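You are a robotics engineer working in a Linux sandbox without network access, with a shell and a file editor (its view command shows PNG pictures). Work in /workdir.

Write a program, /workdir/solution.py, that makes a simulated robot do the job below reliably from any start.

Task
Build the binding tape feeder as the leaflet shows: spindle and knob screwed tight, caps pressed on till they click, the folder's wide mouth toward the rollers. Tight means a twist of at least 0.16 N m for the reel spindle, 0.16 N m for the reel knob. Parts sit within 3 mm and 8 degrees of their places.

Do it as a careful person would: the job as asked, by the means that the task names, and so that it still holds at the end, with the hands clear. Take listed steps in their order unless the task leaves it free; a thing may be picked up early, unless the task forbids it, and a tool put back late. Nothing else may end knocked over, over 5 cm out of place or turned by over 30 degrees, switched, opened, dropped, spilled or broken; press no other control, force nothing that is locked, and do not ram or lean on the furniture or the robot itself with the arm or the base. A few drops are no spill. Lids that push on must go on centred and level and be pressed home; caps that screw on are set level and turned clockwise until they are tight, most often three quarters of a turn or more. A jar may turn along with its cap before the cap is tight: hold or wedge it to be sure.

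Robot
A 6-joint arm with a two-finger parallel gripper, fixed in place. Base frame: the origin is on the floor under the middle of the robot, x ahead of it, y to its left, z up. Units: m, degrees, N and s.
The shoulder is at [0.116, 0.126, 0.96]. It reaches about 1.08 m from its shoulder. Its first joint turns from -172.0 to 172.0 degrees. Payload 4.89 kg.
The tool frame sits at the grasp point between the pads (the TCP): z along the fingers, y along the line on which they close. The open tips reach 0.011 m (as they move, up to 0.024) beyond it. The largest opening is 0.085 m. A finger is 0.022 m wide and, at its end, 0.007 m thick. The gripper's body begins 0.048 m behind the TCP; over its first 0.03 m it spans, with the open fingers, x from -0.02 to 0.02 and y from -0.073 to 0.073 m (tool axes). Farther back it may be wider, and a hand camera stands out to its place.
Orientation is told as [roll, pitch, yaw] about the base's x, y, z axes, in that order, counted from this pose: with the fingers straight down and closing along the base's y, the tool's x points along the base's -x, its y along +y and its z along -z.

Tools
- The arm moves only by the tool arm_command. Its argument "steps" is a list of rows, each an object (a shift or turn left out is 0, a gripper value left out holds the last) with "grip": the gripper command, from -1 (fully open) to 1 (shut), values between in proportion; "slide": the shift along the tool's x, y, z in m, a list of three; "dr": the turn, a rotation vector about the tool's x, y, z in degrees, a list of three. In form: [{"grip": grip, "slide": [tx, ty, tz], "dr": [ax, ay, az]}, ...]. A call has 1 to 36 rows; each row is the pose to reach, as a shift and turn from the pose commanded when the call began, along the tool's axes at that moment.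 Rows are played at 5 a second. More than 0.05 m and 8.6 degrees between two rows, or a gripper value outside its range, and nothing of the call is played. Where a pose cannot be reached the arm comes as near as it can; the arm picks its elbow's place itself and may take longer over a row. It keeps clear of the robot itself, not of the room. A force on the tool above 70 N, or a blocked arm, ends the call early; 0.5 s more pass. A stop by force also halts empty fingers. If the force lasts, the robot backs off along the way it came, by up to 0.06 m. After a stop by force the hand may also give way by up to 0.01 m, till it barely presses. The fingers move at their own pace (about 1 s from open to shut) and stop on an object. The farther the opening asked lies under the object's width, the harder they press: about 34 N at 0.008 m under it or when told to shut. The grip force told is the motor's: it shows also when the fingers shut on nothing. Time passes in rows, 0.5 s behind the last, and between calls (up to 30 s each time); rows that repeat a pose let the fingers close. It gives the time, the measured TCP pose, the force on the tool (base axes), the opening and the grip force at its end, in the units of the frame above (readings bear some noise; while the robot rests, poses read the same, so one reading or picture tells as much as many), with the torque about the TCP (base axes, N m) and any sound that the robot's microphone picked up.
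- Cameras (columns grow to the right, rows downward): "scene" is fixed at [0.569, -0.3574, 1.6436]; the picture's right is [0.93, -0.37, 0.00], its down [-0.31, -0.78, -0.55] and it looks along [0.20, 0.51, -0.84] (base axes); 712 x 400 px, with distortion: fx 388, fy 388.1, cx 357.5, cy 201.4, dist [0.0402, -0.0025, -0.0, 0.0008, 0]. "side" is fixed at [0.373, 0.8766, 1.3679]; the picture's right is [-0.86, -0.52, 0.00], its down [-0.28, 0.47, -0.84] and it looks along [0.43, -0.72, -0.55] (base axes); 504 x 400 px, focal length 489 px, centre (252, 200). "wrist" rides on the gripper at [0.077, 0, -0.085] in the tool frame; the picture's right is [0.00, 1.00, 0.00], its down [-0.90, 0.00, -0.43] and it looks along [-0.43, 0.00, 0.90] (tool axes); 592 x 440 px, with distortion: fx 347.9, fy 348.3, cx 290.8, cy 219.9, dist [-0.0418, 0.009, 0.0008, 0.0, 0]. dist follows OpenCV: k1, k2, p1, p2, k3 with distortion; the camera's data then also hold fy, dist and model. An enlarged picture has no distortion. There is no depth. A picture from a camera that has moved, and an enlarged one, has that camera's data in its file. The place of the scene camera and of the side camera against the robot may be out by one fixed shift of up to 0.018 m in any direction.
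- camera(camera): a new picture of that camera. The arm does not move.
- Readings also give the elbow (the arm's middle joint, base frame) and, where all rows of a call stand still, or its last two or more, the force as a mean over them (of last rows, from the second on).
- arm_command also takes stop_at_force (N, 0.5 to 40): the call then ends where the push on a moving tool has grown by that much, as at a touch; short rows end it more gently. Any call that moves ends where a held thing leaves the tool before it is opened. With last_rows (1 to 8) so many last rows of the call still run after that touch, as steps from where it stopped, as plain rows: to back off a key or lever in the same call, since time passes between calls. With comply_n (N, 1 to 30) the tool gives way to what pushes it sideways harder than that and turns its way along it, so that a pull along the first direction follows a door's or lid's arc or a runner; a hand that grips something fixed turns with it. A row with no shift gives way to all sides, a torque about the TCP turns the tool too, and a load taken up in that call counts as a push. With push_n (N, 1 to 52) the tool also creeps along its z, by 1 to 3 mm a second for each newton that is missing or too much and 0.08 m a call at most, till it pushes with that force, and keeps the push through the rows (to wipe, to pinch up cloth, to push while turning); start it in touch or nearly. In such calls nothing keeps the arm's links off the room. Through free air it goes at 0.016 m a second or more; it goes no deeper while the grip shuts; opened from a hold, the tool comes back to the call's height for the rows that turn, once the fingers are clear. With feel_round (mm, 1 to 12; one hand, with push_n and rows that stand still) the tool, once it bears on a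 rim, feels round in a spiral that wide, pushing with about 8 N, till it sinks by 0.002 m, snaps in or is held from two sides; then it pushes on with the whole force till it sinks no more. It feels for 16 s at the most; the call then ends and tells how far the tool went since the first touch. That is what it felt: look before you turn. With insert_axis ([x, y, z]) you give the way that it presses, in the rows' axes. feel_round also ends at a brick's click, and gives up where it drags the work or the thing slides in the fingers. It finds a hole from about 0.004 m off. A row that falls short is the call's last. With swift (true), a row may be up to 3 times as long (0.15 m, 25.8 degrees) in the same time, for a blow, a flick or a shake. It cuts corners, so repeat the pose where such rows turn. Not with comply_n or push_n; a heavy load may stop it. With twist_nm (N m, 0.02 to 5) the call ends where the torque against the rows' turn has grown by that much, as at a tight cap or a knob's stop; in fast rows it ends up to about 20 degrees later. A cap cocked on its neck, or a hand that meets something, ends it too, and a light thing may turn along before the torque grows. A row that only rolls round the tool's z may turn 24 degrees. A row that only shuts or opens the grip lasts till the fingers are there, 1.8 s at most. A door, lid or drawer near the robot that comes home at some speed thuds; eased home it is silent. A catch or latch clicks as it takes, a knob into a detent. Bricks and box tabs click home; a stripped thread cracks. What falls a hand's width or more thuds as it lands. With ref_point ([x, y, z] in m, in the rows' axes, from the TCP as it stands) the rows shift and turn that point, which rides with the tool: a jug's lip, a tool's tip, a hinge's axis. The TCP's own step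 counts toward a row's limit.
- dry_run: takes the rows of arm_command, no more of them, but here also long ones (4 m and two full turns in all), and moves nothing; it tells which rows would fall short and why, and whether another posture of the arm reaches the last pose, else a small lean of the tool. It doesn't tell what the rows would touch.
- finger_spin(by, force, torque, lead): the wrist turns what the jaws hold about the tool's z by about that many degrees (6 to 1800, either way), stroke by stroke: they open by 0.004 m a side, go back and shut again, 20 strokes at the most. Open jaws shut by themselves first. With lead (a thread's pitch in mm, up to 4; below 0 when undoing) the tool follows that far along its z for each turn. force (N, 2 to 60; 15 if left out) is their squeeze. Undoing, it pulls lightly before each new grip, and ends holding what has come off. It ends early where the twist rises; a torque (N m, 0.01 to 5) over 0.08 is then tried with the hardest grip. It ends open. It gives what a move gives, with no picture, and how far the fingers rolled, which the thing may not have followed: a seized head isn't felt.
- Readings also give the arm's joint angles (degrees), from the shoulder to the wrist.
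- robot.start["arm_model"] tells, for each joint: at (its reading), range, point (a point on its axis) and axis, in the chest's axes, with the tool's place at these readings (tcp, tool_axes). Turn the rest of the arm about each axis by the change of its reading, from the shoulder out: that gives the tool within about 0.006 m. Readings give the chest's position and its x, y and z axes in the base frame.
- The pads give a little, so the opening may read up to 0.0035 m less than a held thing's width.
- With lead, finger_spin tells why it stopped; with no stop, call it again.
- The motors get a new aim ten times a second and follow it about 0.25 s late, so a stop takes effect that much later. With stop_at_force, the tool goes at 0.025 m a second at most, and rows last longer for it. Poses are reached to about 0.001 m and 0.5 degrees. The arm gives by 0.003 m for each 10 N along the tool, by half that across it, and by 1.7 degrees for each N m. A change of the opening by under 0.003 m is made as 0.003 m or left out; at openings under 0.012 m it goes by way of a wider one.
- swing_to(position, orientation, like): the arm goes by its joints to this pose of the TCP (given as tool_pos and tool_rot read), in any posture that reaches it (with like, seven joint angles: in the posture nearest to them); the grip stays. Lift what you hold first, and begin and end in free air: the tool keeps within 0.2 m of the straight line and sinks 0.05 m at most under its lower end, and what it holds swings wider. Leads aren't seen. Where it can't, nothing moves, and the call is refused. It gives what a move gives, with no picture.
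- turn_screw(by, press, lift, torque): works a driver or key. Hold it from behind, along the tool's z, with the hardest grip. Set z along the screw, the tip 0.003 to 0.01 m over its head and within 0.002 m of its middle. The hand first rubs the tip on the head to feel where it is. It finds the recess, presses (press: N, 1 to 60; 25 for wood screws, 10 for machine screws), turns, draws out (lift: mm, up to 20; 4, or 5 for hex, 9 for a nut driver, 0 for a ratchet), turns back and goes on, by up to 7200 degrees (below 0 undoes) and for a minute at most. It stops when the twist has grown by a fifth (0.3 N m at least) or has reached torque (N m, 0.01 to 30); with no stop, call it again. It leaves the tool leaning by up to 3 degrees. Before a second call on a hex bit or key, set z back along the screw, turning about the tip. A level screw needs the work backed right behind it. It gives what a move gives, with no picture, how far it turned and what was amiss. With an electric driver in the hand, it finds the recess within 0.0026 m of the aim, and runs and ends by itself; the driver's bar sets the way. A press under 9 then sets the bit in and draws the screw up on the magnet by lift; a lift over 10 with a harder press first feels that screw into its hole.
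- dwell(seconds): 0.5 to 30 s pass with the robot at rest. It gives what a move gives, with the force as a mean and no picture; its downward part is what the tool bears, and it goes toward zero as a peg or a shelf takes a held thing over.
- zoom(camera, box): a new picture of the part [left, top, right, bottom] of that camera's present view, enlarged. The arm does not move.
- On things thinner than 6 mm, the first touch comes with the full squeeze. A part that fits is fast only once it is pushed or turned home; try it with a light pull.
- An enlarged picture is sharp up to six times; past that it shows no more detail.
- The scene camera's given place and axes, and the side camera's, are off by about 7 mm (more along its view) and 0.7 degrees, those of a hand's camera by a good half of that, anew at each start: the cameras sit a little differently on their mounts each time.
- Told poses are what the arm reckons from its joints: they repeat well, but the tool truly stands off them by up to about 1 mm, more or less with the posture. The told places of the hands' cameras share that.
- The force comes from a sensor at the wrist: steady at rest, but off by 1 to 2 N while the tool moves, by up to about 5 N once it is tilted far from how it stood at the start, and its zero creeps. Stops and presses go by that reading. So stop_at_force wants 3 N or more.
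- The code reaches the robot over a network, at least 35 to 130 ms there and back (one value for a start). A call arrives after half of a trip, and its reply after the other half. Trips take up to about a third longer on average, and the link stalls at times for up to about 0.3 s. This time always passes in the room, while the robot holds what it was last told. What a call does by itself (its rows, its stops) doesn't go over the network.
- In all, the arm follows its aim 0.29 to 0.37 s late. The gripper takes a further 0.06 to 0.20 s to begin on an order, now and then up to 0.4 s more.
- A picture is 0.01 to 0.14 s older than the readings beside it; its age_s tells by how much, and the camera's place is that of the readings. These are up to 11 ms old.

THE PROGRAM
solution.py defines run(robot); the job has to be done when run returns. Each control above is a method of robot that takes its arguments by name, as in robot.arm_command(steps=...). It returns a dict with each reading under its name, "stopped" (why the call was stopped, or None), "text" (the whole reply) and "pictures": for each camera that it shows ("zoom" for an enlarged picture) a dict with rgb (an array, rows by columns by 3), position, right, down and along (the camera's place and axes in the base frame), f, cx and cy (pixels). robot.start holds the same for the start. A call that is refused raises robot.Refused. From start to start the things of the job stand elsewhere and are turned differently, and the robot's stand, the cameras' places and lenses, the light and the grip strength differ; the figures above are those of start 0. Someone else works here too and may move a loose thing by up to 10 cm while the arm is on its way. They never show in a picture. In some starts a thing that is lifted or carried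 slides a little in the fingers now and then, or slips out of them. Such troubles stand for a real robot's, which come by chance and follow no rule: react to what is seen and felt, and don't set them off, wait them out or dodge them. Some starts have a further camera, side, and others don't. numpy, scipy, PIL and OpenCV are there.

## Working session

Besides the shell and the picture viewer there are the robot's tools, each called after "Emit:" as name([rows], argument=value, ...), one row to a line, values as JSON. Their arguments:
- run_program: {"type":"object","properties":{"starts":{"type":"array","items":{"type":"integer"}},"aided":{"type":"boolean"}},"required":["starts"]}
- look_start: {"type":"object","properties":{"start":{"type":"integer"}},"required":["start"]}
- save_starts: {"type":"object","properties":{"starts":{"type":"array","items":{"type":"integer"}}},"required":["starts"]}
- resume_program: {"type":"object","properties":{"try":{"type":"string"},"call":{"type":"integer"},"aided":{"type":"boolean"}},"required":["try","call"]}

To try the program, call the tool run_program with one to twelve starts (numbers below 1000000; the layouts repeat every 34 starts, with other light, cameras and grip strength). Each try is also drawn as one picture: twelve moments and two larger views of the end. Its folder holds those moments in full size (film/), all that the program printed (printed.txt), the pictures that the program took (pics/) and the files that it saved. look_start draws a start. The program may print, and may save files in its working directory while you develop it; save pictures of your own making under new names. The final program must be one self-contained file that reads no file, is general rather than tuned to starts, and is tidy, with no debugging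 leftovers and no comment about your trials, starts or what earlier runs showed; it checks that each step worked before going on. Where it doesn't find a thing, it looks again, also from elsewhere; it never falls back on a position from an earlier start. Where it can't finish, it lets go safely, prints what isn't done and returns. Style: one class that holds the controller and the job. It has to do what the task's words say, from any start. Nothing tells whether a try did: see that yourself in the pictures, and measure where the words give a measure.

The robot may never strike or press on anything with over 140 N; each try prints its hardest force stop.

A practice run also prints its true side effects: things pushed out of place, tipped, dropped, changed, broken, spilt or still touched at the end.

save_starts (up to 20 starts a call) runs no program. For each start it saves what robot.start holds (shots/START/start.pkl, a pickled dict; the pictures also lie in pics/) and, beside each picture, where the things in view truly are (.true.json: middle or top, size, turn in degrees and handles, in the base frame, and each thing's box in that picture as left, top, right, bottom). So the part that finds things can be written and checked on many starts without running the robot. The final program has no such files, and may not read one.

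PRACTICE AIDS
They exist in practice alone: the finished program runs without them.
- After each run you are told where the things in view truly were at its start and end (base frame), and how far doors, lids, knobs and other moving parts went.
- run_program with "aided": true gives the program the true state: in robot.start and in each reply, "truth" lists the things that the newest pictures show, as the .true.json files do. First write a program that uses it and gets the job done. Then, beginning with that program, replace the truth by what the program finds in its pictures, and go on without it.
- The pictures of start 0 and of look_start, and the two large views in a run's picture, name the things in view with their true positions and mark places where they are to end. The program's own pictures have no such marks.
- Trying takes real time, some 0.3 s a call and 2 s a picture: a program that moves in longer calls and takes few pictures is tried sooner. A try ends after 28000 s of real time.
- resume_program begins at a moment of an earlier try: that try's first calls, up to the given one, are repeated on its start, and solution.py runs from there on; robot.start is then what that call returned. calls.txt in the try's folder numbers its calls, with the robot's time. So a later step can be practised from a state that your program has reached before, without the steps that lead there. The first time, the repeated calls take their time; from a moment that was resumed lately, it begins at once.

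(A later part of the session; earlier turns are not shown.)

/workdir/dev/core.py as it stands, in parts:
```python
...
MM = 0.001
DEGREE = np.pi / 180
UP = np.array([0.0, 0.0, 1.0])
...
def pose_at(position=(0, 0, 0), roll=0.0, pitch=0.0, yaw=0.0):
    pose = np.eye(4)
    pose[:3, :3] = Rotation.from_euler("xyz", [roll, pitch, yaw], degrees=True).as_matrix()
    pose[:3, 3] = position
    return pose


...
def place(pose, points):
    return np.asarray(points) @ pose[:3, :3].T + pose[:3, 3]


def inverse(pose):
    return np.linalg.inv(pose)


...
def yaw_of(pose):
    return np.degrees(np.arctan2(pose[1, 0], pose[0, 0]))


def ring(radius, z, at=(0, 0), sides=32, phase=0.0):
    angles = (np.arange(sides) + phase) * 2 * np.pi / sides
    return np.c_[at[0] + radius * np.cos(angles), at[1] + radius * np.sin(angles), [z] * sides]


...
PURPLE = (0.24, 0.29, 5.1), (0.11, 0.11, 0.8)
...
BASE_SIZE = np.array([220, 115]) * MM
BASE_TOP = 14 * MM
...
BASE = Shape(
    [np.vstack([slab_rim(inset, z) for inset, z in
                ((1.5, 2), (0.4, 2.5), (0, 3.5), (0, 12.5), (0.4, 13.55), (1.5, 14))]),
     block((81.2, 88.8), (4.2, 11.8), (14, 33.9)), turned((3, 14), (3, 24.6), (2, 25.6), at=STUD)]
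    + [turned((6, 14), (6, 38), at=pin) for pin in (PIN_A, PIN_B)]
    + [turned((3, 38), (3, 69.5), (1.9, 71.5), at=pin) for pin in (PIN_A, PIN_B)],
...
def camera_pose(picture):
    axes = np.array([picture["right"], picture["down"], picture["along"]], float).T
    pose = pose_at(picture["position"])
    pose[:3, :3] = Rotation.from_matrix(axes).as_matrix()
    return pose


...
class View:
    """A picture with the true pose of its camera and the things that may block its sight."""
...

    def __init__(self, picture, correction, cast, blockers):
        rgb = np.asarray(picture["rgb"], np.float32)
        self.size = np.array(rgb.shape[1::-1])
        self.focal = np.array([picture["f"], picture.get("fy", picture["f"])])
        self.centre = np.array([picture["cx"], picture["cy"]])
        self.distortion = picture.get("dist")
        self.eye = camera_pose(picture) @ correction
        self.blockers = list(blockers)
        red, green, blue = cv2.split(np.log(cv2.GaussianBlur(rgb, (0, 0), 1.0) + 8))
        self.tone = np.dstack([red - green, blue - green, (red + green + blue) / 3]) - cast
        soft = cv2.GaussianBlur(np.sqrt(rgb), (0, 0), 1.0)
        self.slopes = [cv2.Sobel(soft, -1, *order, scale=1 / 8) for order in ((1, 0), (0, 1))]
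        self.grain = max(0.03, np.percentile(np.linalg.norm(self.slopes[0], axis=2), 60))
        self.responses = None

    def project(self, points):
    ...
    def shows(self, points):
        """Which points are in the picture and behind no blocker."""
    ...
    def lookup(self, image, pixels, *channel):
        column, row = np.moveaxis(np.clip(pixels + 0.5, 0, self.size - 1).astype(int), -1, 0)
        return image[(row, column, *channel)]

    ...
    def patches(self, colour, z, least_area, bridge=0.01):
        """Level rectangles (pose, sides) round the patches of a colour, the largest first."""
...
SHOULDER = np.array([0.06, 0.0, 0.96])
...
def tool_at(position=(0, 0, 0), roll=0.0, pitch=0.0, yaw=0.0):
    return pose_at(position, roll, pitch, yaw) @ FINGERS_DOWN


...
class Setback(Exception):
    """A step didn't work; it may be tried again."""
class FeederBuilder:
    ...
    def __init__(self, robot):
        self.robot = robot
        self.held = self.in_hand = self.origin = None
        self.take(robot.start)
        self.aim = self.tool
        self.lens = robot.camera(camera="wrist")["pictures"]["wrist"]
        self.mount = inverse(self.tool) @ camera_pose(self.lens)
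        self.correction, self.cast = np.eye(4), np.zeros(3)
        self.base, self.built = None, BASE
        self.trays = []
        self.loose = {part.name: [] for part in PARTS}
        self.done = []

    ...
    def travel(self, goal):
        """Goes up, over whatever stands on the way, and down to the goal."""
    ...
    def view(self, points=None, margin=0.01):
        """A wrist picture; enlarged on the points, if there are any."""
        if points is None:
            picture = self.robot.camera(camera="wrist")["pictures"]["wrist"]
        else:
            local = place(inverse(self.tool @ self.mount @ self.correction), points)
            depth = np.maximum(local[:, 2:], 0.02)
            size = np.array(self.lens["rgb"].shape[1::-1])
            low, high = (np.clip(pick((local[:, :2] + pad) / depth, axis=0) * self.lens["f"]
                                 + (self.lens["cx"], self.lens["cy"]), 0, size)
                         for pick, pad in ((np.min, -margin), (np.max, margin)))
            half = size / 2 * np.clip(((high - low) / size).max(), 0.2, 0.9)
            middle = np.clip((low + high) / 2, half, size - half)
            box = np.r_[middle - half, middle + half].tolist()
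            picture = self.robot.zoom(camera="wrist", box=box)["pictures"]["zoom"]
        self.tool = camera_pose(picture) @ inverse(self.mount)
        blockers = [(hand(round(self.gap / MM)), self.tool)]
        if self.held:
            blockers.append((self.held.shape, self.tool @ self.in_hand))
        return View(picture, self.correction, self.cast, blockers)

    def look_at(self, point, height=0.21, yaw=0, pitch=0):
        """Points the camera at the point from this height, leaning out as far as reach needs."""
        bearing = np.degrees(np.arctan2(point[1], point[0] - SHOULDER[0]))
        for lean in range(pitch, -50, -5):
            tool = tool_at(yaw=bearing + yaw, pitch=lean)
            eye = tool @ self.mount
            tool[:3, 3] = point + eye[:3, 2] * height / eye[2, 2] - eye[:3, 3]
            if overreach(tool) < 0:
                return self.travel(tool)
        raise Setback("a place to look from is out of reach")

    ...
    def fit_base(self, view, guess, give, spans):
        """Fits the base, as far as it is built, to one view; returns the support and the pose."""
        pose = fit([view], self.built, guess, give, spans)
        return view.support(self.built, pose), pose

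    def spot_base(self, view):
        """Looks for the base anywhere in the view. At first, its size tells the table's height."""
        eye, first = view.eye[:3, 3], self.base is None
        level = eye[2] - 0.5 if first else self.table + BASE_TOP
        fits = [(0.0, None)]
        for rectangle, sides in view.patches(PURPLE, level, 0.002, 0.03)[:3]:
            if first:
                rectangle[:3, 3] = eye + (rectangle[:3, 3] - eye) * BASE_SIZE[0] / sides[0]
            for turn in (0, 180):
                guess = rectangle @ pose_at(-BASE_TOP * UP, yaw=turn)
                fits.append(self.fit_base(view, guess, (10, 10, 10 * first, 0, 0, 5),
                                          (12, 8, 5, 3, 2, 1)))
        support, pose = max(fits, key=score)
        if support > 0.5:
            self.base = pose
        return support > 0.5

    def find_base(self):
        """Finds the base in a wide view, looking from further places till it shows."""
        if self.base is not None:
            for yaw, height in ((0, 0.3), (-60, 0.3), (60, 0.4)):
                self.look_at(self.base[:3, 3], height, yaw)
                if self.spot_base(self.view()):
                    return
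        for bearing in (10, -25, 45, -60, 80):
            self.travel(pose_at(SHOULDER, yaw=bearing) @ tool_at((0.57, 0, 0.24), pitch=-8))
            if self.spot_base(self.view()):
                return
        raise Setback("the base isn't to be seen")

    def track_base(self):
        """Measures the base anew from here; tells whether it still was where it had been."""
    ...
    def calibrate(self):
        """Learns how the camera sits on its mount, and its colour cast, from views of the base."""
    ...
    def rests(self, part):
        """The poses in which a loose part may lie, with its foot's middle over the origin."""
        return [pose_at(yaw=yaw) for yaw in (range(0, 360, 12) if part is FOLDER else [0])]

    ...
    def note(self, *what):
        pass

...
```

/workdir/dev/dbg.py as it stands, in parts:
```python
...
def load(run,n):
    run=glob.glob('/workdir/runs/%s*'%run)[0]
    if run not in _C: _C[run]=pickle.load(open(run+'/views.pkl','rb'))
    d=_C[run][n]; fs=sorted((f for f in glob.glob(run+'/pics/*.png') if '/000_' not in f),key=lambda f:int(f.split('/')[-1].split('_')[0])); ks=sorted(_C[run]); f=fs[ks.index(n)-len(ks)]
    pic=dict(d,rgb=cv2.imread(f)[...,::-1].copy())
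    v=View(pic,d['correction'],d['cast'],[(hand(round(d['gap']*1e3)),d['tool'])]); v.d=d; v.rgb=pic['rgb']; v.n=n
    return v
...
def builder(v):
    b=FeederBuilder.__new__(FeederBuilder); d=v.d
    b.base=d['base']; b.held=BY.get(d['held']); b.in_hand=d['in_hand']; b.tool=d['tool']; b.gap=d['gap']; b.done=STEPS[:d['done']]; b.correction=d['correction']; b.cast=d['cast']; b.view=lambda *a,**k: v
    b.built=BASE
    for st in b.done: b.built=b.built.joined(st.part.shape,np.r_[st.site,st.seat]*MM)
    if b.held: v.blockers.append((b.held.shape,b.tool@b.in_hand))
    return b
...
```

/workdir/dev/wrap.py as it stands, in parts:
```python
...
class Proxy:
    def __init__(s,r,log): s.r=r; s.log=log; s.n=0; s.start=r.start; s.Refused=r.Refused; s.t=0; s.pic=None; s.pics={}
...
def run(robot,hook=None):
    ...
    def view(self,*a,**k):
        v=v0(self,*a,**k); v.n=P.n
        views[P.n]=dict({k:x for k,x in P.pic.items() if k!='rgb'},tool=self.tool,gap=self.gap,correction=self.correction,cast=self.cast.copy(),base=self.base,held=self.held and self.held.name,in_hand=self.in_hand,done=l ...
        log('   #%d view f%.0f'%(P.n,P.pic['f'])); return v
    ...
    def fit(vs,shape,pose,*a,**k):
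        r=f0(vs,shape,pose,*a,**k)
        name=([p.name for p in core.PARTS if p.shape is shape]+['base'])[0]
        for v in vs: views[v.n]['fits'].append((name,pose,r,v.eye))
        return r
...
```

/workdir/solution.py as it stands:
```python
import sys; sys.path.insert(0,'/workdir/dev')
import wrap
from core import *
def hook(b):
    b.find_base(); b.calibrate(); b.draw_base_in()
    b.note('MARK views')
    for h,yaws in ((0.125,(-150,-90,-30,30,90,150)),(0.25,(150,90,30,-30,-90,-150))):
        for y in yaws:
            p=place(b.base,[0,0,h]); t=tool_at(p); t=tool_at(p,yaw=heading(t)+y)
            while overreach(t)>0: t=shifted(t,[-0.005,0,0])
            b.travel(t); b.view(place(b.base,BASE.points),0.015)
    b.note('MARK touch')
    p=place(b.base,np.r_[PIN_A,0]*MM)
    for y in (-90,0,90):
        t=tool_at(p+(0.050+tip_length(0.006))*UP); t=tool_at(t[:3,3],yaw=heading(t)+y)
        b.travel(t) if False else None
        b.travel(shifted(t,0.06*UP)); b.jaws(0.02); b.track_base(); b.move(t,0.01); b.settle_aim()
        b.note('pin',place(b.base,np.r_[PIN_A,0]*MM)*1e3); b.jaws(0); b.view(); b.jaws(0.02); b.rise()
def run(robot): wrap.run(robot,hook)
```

```bash
cd /workdir && python3 - <<'EOF'
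import re
p='/workdir/dev/core.py'; s=open(p).read()
def rep(a,b,n=1):
    global s
    assert s.count(a)==n,(s.count(a),a); s=s.replace(a,b)
rep("def __init__(self, picture, correction, cast, blockers):","def __init__(self, picture, eye, cast, blockers):")
rep("self.eye = camera_pose(picture) @ correction\n","self.eye = eye\n")
rep("self.correction, self.cast = np.eye(4), np.zeros(3)","self.cast = np.zeros(3)")
rep("inverse(self.tool @ self.mount @ self.correction)","inverse(self.tool @ self.mount)")
rep("        self.tool = camera_pose(picture) @ inverse(self.mount)\n","")
rep("return View(picture, self.correction, self.cast, blockers)","return View(picture, self.tool @ self.mount, self.cast, blockers)")
rep("tool = tool_at(yaw=bearing + yaw, pitch=lean)","tool = pose_at(pitch=lean, yaw=bearing) @ tool_at(yaw=yaw)")
a=s.index("    def spot_base(self, view):"); b=s.index("    def find_base(self):")
s=s[:a]+'''    def spot_base(self, view, rough=False):
        """The base's pose anywhere in the view, or None. If rough, its size tells its height."""
        eye = view.eye[:3, 3]
        level = eye[2] - 0.5 if self.base is None else self.table + BASE_TOP
        fits = [(0.0, None)]
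        for rectangle, sides in view.patches(PURPLE, level, 0.002, 0.03)[:3]:
            if self.base is None:
                rectangle[:3, 3] = eye + (rectangle[:3, 3] - eye) * BASE_SIZE[0] / sides[0]
            for turn in (0, 180):
                guess = rectangle @ pose_at(-BASE_TOP * UP, yaw=turn)
                fits += [self.fit_base(view, guess, (10, 10, 10 * rough, 0, 0, 5), spans)
                         for spans in ((12, 8, 5, 3, 2, 1), (5, 4, 3, 2, 1.5, 1))]
        support, pose = max(fits, key=score)
        return pose if support > 0.5 else None

'''+s[b:]
open(p,'w').write(s)
p='/workdir/dev/dbg.py'; s=open(p).read()
rep("v=View(pic,d['correction'],d['cast']","v=View(pic,d['eye'] if 'eye' in d else camera_pose(pic)@d['correction'],d['cast']")
rep("b.correction=d['correction']; ","")
open(p,'w').write(s)
p='/workdir/dev/wrap.py'; s=open(p).read()
rep("correction=self.correction","eye=v.eye.copy()")
open(p,'w').write(s)
EOF
cat > dev/t.py <<'EOF'
from dbg import *
for run in ['013_start0','013_start3','013_start16','013_start5','012_start15','014_start0','014_start5','014_start16']:
    V=pickle.load(open(glob.glob('/workdir/runs/%s*'%run)[0]+'/views.pkl','rb'))
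    print(run)
    for k in [5,7,10,12,14,16]:
        v=load(run,k); b=builder(v); t=time.time(); p=b.spot_base(v,True)
        print('  ',k,None if p is None else (((p-b.base)[:3,3]*1e3).round(1),round(yaw_of(p)-yaw_of(b.base),2),round(v.support(BASE,p),2)),'%.1fs'%(time.time()-t))
EOF
cd dev && python3 t.py
```

```text
013_start0
   5 (array([ 2.5,  1.4, -1.1]), np.float64(0.03), np.float64(0.93)) 0.4s
   7 (array([ 3.2,  3.8, -1.5]), np.float64(-0.02), np.float64(0.9)) 0.4s
   10 (array([ 3.9, -0.1, -0.9]), np.float64(0.0), np.float64(0.92)) 0.4s
   12 (array([-1.8,  0.7, -2.6]), np.float64(-0.02), np.float64(0.92)) 0.6s
   14 (array([ 1.9,  1.5, -1.4]), np.float64(0.02), np.float64(0.94)) 0.4s
   16 (array([ 2.1,  1.6, -1.1]), np.float64(0.08), np.float64(0.93)) 0.4s
013_start3
   5 (array([ 1.6,  0.4, -2.7]), np.float64(-0.02), np.float64(0.91)) 0.5s
   7 (array([ 6.3, -0.9, -3.8]), np.float64(-0.03), np.float64(0.89)) 0.4s
   10 (array([-1. , -4.3, -3.6]), np.float64(-0.08), np.float64(0.87)) 0.4s
   12 (array([ 0.5, -0. , -3.6]), np.float64(-0.01), np.float64(0.72)) 0.7s
   14 (array([ 1. ,  0.2, -3.3]), np.float64(-0.03), np.float64(0.85)) 0.4s
   16 (array([ 1.4,  0.5, -3.4]), np.float64(0.0), np.float64(0.88)) 0.4s
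013_start16
   5 (array([ 2.1, -0.1, -0.1]), np.float64(0.03), np.float64(0.92)) 0.5s
   7 (array([ 5.2, 10.4, -0.1]), np.float64(-0.01), np.float64(0.83)) 0.4s
   10 (array([11.9, -5.5, -0.3]), np.float64(-0.04), np.float64(0.9)) 0.4s
   12 (array([ 2.9,  0. , -3.6]), np.float64(0.04), np.float64(0.74)) 0.6s
   14 (array([ 3. , -0.5,  0.3]), np.float64(0.06), np.float64(0.8)) 0.4s
   16 (array([ 1.6,  0.6, -0.3]), np.float64(0.05), np.float64(0.88)) 0.4s
013_start5
   5 (array([1.7, 0.3, 0.3]), np.float64(-0.04), np.float64(0.95)) 0.4s
   7 (array([0.8, 1. , 0.4]), np.float64(-0.09), np.float64(0.92)) 0.4s
   10 (array([3.2, 1.1, 0.4]), np.float64(-0.01), np.float64(0.95)) 0.4s
   12 (array([3.8, 0.3, 0.7]), np.float64(-0.05), np.float64(0.91)) 0.8s
   14 (array([1.5, 0.3, 0.1]), np.float64(-0.0), np.float64(0.93)) 0.4s
   16 (array([ 2.2, -0.2,  0.7]), np.float64(-0.04), np.float64(0.94)) 0.4s
012_start15
   5 (array([-0. ,  0.1, -0.2]), np.float64(-0.13), np.float64(0.95)) 0.4s
   7 (array([ 0.4, -1.9, -0.6]), np.float64(-0.18), np.float64(0.9)) 0.4s
   10 (array([-1.5, -0.5, -0.1]), np.float64(-0.11), np.float64(0.94)) 0.4s
   12 (array([ 2. , -0.1,  0.8]), np.float64(-0.13), np.float64(0.93)) 0.6s
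   14 (array([ 0.2, -0.2, -0.3]), np.float64(-0.13), np.float64(0.91)) 0.4s
   16 (array([ 0. , -0.6,  0.2]), np.float64(-0.13), np.float64(0.91)) 0.4s
014_start0
   5 (array([ 2.6,  1.5, -0.9]), np.float64(0.04), np.float64(0.93)) 0.5s
   7 (array([ 3.2,  3.8, -1.5]), np.float64(-0.01), np.float64(0.92)) 0.4s
   10 (array([ 3.9, -0.3, -1. ]), np.float64(0.01), np.float64(0.92)) 0.4s
   12 (array([-1.9,  0.7, -2.8]), np.float64(-0.02), np.float64(0.92)) 0.6s
   14 (array([ 1.8,  1.5, -1.5]), np.float64(0.01), np.float64(0.95)) 0.5s
   16 (array([ 2.5,  1.6, -0.9]), np.float64(-0.16), np.float64(0.92)) 0.4s
014_start5
   5 (array([1.6, 0.3, 0.4]), np.float64(-0.04), np.float64(0.95)) 0.5s
   7 (array([0.7, 1.1, 0.5]), np.float64(-0.1), np.float64(0.91)) 0.4s
   10 (array([3.2, 1.1, 0.5]), np.float64(-0.02), np.float64(0.95)) 0.4s
   12 (array([3.8, 0.4, 0.8]), np.float64(-0.06), np.float64(0.9)) 0.9s
   14 (array([1.5, 0.3, 0.2]), np.float64(-0.0), np.float64(0.94)) 0.4s
   16 (array([ 2.2, -0.1,  0.7]), np.float64(-0.04), np.float64(0.95)) 0.4s
014_start16
   5 (array([ 2.2, -0.1,  0. ]), np.float64(0.05), np.float64(0.91)) 0.4s
   7 (array([ 5.2, 10.5, -0.1]), np.float64(-0.02), np.float64(0.84)) 0.4s
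   10 (array([11.9, -5.5, -0.3]), np.float64(-0.04), np.float64(0.9)) 0.4s
   12 (array([ 3. , -0. , -3.6]), np.float64(0.04), np.float64(0.74)) 0.6s
   14 (array([ 3. , -0.5,  0.3]), np.float64(0.08), np.float64(0.79)) 0.4s
   16 (array([ 1.6,  0.7, -0.4]), np.float64(0.04), np.float64(0.88)) 0.4s
```

```bash
cd /workdir && cat > dev/ed.py <<'EOF'
class Ed:
    def __init__(s,p='/workdir/dev/core.py'): s.p=p; s.s=open(p).read()
    def rep(s,a,b,n=1):
        assert s.s.count(a)==n,(s.s.count(a),a); s.s=s.s.replace(a,b)
    def between(s,a,b,new):
        assert s.s.count(a)==1,(s.s.count(a),a); i=s.s.index(a); j=s.s.index(b,i+1); s.s=s.s[:i]+new+s.s[j:]
    def __enter__(s): return s
    def __exit__(s,t,*a):
        if t is None: compile(s.s,s.p,'exec'); open(s.p,'w').write(s.s)
EOF
cd dev && python3 - <<'EOF'
from ed import Ed
with Ed() as e:
    e.between("    def find_base(self):","    def track_base(self):",'''    def base_shows(self):
        """Looks for the base in a wide view from here; tells whether it was found."""
        pose = self.spot_base(self.view(), rough=self.base is None)
        if pose is not None:
            self.base = pose
        return pose is not None

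    def find_base(self):
        """Finds the base in a wide view, looking from further places till it shows."""
        if self.base is not None:
            for yaw, height in ((0, 0.3), (-60, 0.3), (60, 0.4)):
                self.look_at(self.base[:3, 3], height, yaw)
                if self.base_shows():
                    return
        for bearing in (10, -25, 45, -60, 80):
            self.travel(pose_at(SHOULDER, yaw=bearing) @ tool_at((0.57, 0, 0.24), pitch=-8))
            if self.base_shows():
                return
        raise Setback("the base isn't to be seen")

''')
    e.rep("elif not self.spot_base(self.view()):","elif not self.base_shows():")
    e.between("    def calibrate(self):","    def rests(self, part):",'''    def calibrate(self):
        """Learns how the camera sits on its mount, and its colour cast, from views of the base."""
        views, poses = [], []
        for how in ((0.33, 0, 0), (0.21, -135, 0), (0.21, -45, 0), (0.21, 45, 0), (0.21, 135, 0),
                    (0.17, 0, -30)):
            self.look_at(self.base[:3, 3] + BASE_TOP * UP, *how)
            views.append(self.view(place(self.base, BASE.points), 0.015))
            poses.append(self.spot_base(views[-1], rough=True))
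            if poses[-1] is None:
                raise Setback("the base is no longer where it was")
        # First the one shift of the camera that brings the sightings together, then all at once.
        terms = np.vstack([np.c_[-view.eye[:3, :3], np.eye(3)] for view in views])
        shift, position = np.split(np.linalg.lstsq(
            terms, np.concatenate([pose[:3, 3] for pose in poses]), rcond=None)[0], 2)
        told = views[0].eye
        for view in views:
            view.eye = view.eye @ pose_at(shift)
        pose = fit(views, BASE, pose_at(position, yaw=yaw_of(poses[0])), (3, 3, 3, 0.2, 0.2, 1),
                   (3, 2, 1.5, 1, 1, 0.7, 0.7, 0.5, 0.5), (4, 4, 4, 0.6, 0.6, 0.6))
        self.note("calib", np.array([view.support(BASE, pose) for view in views]), pose, pose[:2, 2] / DEGREE, shift / MM, (inverse(told) @ views[0].eye)[:3, 3] / MM, Rotation.from_matrix((inverse(told) @ views[0].eye)[:3, :3]).as_rotvec(degrees=True))
        if min(view.support(BASE, pose) for view in views) < 0.55:
            raise Setback("the views of the base don't agree")
        self.base = pose_at(pose[:3, 3], yaw=yaw_of(pose))
        self.mount = self.mount @ inverse(told) @ views[0].eye
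        tones = views[0].lookup(views[0].tone, views[0].project(place(pose, ring(40, 14) * MM)))
        self.cast += (np.median(tones, 0) - PURPLE[0]) * [1, 1, 0]

''')
    e.rep("""        self.find_base()
        self.calibrate()
""","""        for _ in range(4):
            try:
                self.find_base()
                self.calibrate()
                break
            except Setback as setback:
                print(f"Trying again: {setback}.")
""")
    e.rep("pull = (1.2 * excess + 0.006) * inward","pull = (1.3 * excess + 0.012) * inward")
    e.rep("""        self.loose[part.name] = [other""","""        self.note("in hand", self.in_hand[:3, 3] / MM, support)
        self.loose[part.name] = [other""")
EOF
cd .. && printf "import sys; sys.path.insert(0,'/workdir/dev')\nfrom wrap import run\n" > solution.py; sed -i 's/views\[P.n\]=dict/views[P.n]=dict/' dev/wrap.py; grep -n "for n in" dev/wrap.py
```

```text
45:    for n in 'fit_base spot_base calibrate sightings confirm find plan_grasp measure pick plan_mount assemble put_back is_seated on_post set_upright'.split():
```

Emit:
run_program(starts=[0,3,5,16,9,11])

```text
start 0: the program ran to its end; ended at 689 s after 388 calls; force stops 0; side effects: none; picture: runs/015_start0/film.png
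truly, at the start (base frame, m): feeder base middle [0.89, 0.169, 0.786], turned -81.0 degrees; nylon bush middle [0.767, -0.043, 0.759], turned -90.0 degrees; lower disc middle [0.872, 0.55, 0.767], turned -93.0 degrees; binding tape roll middle [0.768, 0.48, 0.765], turned -93.0 degrees; upper disc middle [0.865, 0.4, 0.762], turned -93.0 degrees; guide roller middle [0.867, -0.182, 0.768], turned -90.0 degrees; guide roller middle [0.867, -0.242, 0.768], turned -90.0 degrees; tape folder middle [0.767, -0.115, 0.779], turned -90.0 degrees; reel spindle middle [0.867, -0.042, 0.792], turned -90.0 degrees; reel knob middle [0.867, -0.112, 0.763], turned -90.0 degrees; roller cap middle [0.767, -0.193, 0.76], turned -90.0 degrees; roller cap middle [0.767, -0.248, 0.76], turned -90.0 degrees
truly, at the end (base frame, m): feeder base middle [0.89, 0.169, 0.786], turned -81.0 degrees; nylon bush middle [0.882, 0.221, 0.783], turned -40.0 degrees; lower disc middle [0.882, 0.22, 0.799], turned -114.0 degrees; binding tape roll middle [0.882, 0.22, 0.8], turned -114.0 degrees; upper disc middle [0.882, 0.221, 0.818], turned -103.0 degrees; guide roller middle [0.873, 0.126, 0.801], turned -71.0 degrees; guide roller middle [0.92, 0.146, 0.801], turned -91.0 degrees; tape folder middle [0.912, 0.085, 0.788], turned -81.0 degrees; reel spindle middle [0.882, 0.221, 0.801], turned 46.0 degrees; reel knob middle [0.882, 0.221, 0.836], turned 59.0 degrees; roller cap middle [0.92, 0.146, 0.82], turned -66.0 degrees; roller cap middle [0.873, 0.126, 0.82], turned -66.0 degrees; tape feeder leaflet middle [1.135, 0.165, 0.883], turned -90.0 degrees; roller tray middle [0.812, -0.147, 0.756], turned -90.0 degrees; reel tray middle [0.828, 0.477, 0.756], turned -93.0 degrees
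truly, parts that move: sewing pedal turns from 0 (shut) to 11 (open) degrees: -0 at the start, -0 to -0 on the way, -0 at the end
sim 689s real 473s calls 388

start 3: the program ran to its end; ended at 721 s after 409 calls; force stops 0; side effects: none; picture: runs/015_start3/film.png
truly, at the start (base frame, m): feeder base middle [0.955, 0.067, 0.786], turned -84.0 degrees; nylon bush middle [0.818, -0.131, 0.759], turned -90.0 degrees; lower disc middle [0.901, 0.461, 0.767], turned -89.0 degrees; binding tape roll middle [0.803, 0.383, 0.765], turned -89.0 degrees; upper disc middle [0.905, 0.311, 0.762], turned -89.0 degrees; guide roller middle [0.917, -0.272, 0.768], turned -90.0 degrees; guide roller middle [0.917, -0.332, 0.768], turned -90.0 degrees; tape folder middle [0.817, -0.203, 0.779], turned -90.0 degrees; reel spindle middle [0.918, -0.132, 0.792], turned -90.0 degrees; reel knob middle [0.917, -0.202, 0.763], turned -90.0 degrees; roller cap middle [0.817, -0.281, 0.76], turned -90.0 degrees; roller cap middle [0.817, -0.336, 0.76], turned -90.0 degrees
truly, at the end (base frame, m): feeder base middle [0.925, 0.065, 0.786], turned -94.0 degrees; nylon bush middle [0.929, 0.116, 0.783], turned -56.0 degrees; lower disc middle [0.929, 0.116, 0.799], turned -114.0 degrees; binding tape roll middle [0.928, 0.117, 0.8], turned -114.0 degrees; upper disc middle [0.929, 0.116, 0.818], turned -104.0 degrees; guide roller middle [0.898, 0.027, 0.801], turned -65.0 degrees; guide roller middle [0.949, 0.035, 0.801], turned -105.0 degrees; tape folder middle [0.926, -0.023, 0.788], turned -93.0 degrees; reel spindle middle [0.929, 0.117, 0.801], turned 41.0 degrees; reel knob middle [0.929, 0.117, 0.836], turned 40.0 degrees; roller cap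 middle [0.898, 0.027, 0.82], turned -66.0 degrees; roller cap middle [0.949, 0.035, 0.82], turned -72.0 degrees; tape feeder leaflet middle [1.185, 0.065, 0.883], turned -90.0 degrees; roller tray middle [0.862, -0.237, 0.756], turned -90.0 degrees; reel tray middle [0.863, 0.385, 0.756], turned -89.0 degrees
truly, parts that move: sewing pedal turns from 0 (shut) to 11 (open) degrees: -0 at the start, -0 to -0 on the way, -0 at the end
Trying again: the cap is no longer where it was.
sim 721s real 467s calls 409

start 5: the program ran to its end; ended at 676 s after 388 calls; force stops 0; side effects: none; picture: runs/015_start5/film.png
truly, at the start (base frame, m): feeder base middle [0.802, 0.061, 0.786], turned -99.0 degrees; nylon bush middle [0.685, -0.12, 0.759], turned -90.0 degrees; lower disc middle [0.759, 0.433, 0.767], turned -91.0 degrees; binding tape roll middle [0.657, 0.361, 0.765], turned -91.0 degrees; upper disc middle [0.755, 0.283, 0.762], turned -91.0 degrees; guide roller middle [0.785, -0.26, 0.768], turned -90.0 degrees; guide roller middle [0.785, -0.32, 0.768], turned -90.0 degrees; tape folder middle [0.685, -0.192, 0.779], turned -90.0 degrees; reel spindle middle [0.785, -0.12, 0.792], turned -90.0 degrees; reel knob middle [0.785, -0.19, 0.763], turned -90.0 degrees; roller cap middle [0.685, -0.27, 0.76], turned -90.0 degrees; roller cap middle [0.685, -0.325, 0.76], turned -90.0 degrees; reel tray middle [0.717, 0.359, 0.756], turned -91.0 degrees
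truly, at the end (base frame, m): feeder base middle [0.802, 0.061, 0.786], turned -99.0 degrees; nylon bush middle [0.811, 0.113, 0.783], turned -37.0 degrees; lower disc middle [0.811, 0.112, 0.799], turned -113.0 degrees; binding tape roll middle [0.811, 0.112, 0.8], turned -113.0 degrees; upper disc middle [0.81, 0.113, 0.818], turned -107.0 degrees; guide roller middle [0.824, 0.029, 0.801], turned -100.0 degrees; guide roller middle [0.772, 0.025, 0.801], turned -89.0 degrees; tape folder middle [0.796, -0.026, 0.788], turned -98.0 degrees; reel spindle middle [0.811, 0.112, 0.801], turned 47.0 degrees; reel knob middle [0.811, 0.112, 0.836], turned 48.0 degrees; roller cap middle [0.823, 0.029, 0.82], turned -75.0 degrees; roller cap middle [0.772, 0.025, 0.82], turned -60.0 degrees; tape feeder leaflet middle [1.035, 0.065, 0.883], turned -90.0 degrees; roller tray middle [0.73, -0.225, 0.756], turned -90.0 degrees; reel tray middle [0.717, 0.359, 0.756], turned -91.0 degrees
truly, parts that move: sewing pedal turns from 0 (shut) to 11 (open) degrees: -0 at the start, -0 to -0 on the way, -0 at the end; iron heat dial turns from 0 (shut) to 270 (open) degrees: 0 at the start, 0 to 0 on the way, 0 at the end
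sim 676s real 468s calls 388

start 16: the program ran to its end; ended at 693 s after 388 calls; force stops 0; side effects: none; picture: runs/015_start16/film.png
truly, at the start (base frame, m): feeder base middle [0.845, 0.272, 0.786], turned -90.0 degrees; nylon bush middle [0.725, 0.089, 0.759], turned -91.0 degrees; lower disc middle [0.815, 0.632, 0.767], turned -88.0 degrees; binding tape roll middle [0.717, 0.554, 0.765], turned -88.0 degrees; upper disc middle [0.82, 0.482, 0.762], turned -88.0 degrees; guide roller middle [0.822, -0.053, 0.768], turned -91.0 degrees; guide roller middle [0.821, -0.113, 0.768], turned -91.0 degrees; tape folder middle [0.723, 0.017, 0.779], turned -91.0 degrees; reel spindle middle [0.825, 0.087, 0.792], turned -91.0 degrees; reel knob middle [0.823, 0.017, 0.763], turned -91.0 degrees; roller cap middle [0.722, -0.06, 0.76], turned -91.0 degrees; roller cap middle [0.72, -0.115, 0.76], turned -91.0 degrees
truly, at the end (base frame, m): feeder base middle [0.845, 0.273, 0.786], turned -90.0 degrees; nylon bush middle [0.845, 0.324, 0.783], turned -41.0 degrees; lower disc middle [0.846, 0.324, 0.799], turned -108.0 degrees; binding tape roll middle [0.846, 0.324, 0.8], turned -109.0 degrees; upper disc middle [0.846, 0.324, 0.818], turned -98.0 degrees; guide roller middle [0.872, 0.244, 0.801], turned -121.0 degrees; guide roller middle [0.822, 0.233, 0.801], turned -62.0 degrees; tape folder middle [0.854, 0.186, 0.788], turned -90.0 degrees; reel spindle middle [0.845, 0.325, 0.801], turned 37.0 degrees; reel knob middle [0.845, 0.325, 0.836], turned 47.0 degrees; roller cap middle [0.822, 0.233, 0.82], turned -55.0 degrees; roller cap middle [0.872, 0.245, 0.82], turned -55.0 degrees; roller tray middle [0.768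, -0.017, 0.756], turned -91.0 degrees; tape feeder leaflet middle [1.085, 0.265, 0.883], turned -90.0 degrees; reel tray middle [0.777, 0.556, 0.756], turned -88.0 degrees
truly, parts that move: sewing pedal turns from 0 (shut) to 11 (open) degrees: -0 at the start, -0 to -0 on the way, -0 at the end; iron heat dial turns from 0 (shut) to 270 (open) degrees: 0 at the start, 0 to 0 on the way, 0 at the end
sim 693s real 460s calls 388

start 9: the program ran to its end; ended at 724 s after 398 calls; force stops 0; side effects: none; picture: runs/015_start9/film.png
truly, at the start (base frame, m): feeder base middle [0.897, 0.105, 0.786], turned -90.0 degrees; nylon bush middle [0.775, -0.084, 0.759], turned -89.0 degrees; lower disc middle [0.858, 0.491, 0.767], turned -86.0 degrees; binding tape roll middle [0.763, 0.41, 0.765], turned -86.0 degrees; upper disc middle [0.868, 0.342, 0.762], turned -86.0 degrees; guide roller middle [0.878, -0.222, 0.768], turned -89.0 degrees; guide roller middle [0.879, -0.282, 0.768], turned -89.0 degrees; tape folder middle [0.776, -0.156, 0.779], turned -89.0 degrees; reel spindle middle [0.875, -0.082, 0.792], turned -89.0 degrees; reel knob middle [0.876, -0.152, 0.763], turned -89.0 degrees; roller cap middle [0.778, -0.234, 0.76], turned -89.0 degrees; roller cap middle [0.78, -0.289, 0.76], turned -89.0 degrees
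truly, at the end (base frame, m): feeder base middle [0.897, 0.105, 0.786], turned -90.0 degrees; nylon bush middle [0.897, 0.157, 0.783], turned -48.0 degrees; lower disc middle [0.897, 0.158, 0.799], turned -106.0 degrees; binding tape roll middle [0.897, 0.157, 0.8], turned -105.0 degrees; upper disc middle [0.897, 0.157, 0.818], turned -106.0 degrees; guide roller middle [0.873, 0.065, 0.801], turned -71.0 degrees; guide roller middle [0.923, 0.077, 0.801], turned -99.0 degrees; tape folder middle [0.905, 0.018, 0.788], turned -89.0 degrees; reel spindle middle [0.897, 0.157, 0.801], turned 51.0 degrees; reel knob middle [0.897, 0.157, 0.836], turned 49.0 degrees; roller cap middle [0.923, 0.077, 0.82], turned -60.0 degrees; roller cap middle [0.873, 0.065, 0.82], turned -54.0 degrees; tape feeder leaflet middle [1.135, 0.115, 0.883], turned -90.0 degrees; roller tray middle [0.822, -0.188, 0.756], turned -89.0 degrees; reel tray middle [0.823, 0.414, 0.756], turned -86.0 degrees
truly, parts that move: sewing pedal turns from 0 (shut) to 11 (open) degrees: -0 at the start, -0 to -0 on the way, -0 at the end; iron heat dial turns from 0 (shut) to 270 (open) degrees: 0 at the start, 0 to 0 on the way, 0 at the end
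Trying again: the upper disc is no longer where it was.
sim 724s real 493s calls 398

start 11: the program ran to its end; ended at 713 s after 409 calls; force stops 0; side effects: none; picture: runs/015_start11/film.png
truly, at the start (base frame, m): feeder base middle [0.943, 0.115, 0.786], turned -97.0 degrees; nylon bush middle [0.829, -0.072, 0.759], turned -89.0 degrees; lower disc middle [0.922, 0.49, 0.767], turned -90.0 degrees; binding tape roll middle [0.823, 0.414, 0.765], turned -90.0 degrees; upper disc middle [0.923, 0.34, 0.762], turned -90.0 degrees; guide roller middle [0.931, -0.211, 0.768], turned -89.0 degrees; guide roller middle [0.932, -0.271, 0.768], turned -89.0 degrees; tape folder middle [0.83, -0.144, 0.779], turned -89.0 degrees; reel spindle middle [0.929, -0.071, 0.792], turned -89.0 degrees; reel knob middle [0.93, -0.141, 0.763], turned -89.0 degrees; roller cap middle [0.831, -0.222, 0.76], turned -89.0 degrees; roller cap middle [0.832, -0.277, 0.76], turned -89.0 degrees
truly, at the end (base frame, m): feeder base middle [0.92, 0.119, 0.786], turned -106.0 degrees; nylon bush middle [0.934, 0.17, 0.783], turned -48.0 degrees; lower disc middle [0.934, 0.17, 0.799], turned -108.0 degrees; binding tape roll middle [0.933, 0.17, 0.8], turned -108.0 degrees; upper disc middle [0.934, 0.17, 0.818], turned -98.0 degrees; guide roller middle [0.886, 0.088, 0.801], turned -75.0 degrees; guide roller middle [0.937, 0.085, 0.801], turned -115.0 degrees; tape folder middle [0.904, 0.034, 0.788], turned -105.0 degrees; reel spindle middle [0.934, 0.169, 0.801], turned 41.0 degrees; reel knob middle [0.934, 0.169, 0.836], turned 49.0 degrees; roller cap middle [0.886, 0.087, 0.82], turned -66.0 degrees; roller cap middle [0.937, 0.085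, 0.82], turned -66.0 degrees; tape feeder leaflet middle [1.185, 0.115, 0.883], turned -90.0 degrees; roller tray middle [0.876, -0.177, 0.756], turned -89.0 degrees; reel tray middle [0.883, 0.415, 0.756], turned -90.0 degrees
truly, parts that move: sewing pedal turns from 0 (shut) to 11 (open) degrees: -0 at the start, -0 to -0 on the way, -0 at the end; iron heat dial turns from 0 (shut) to 270 (open) degrees: 0 at the start, 0 to 0 on the way, 0 at the end
sim 712s real 479s calls 409
```

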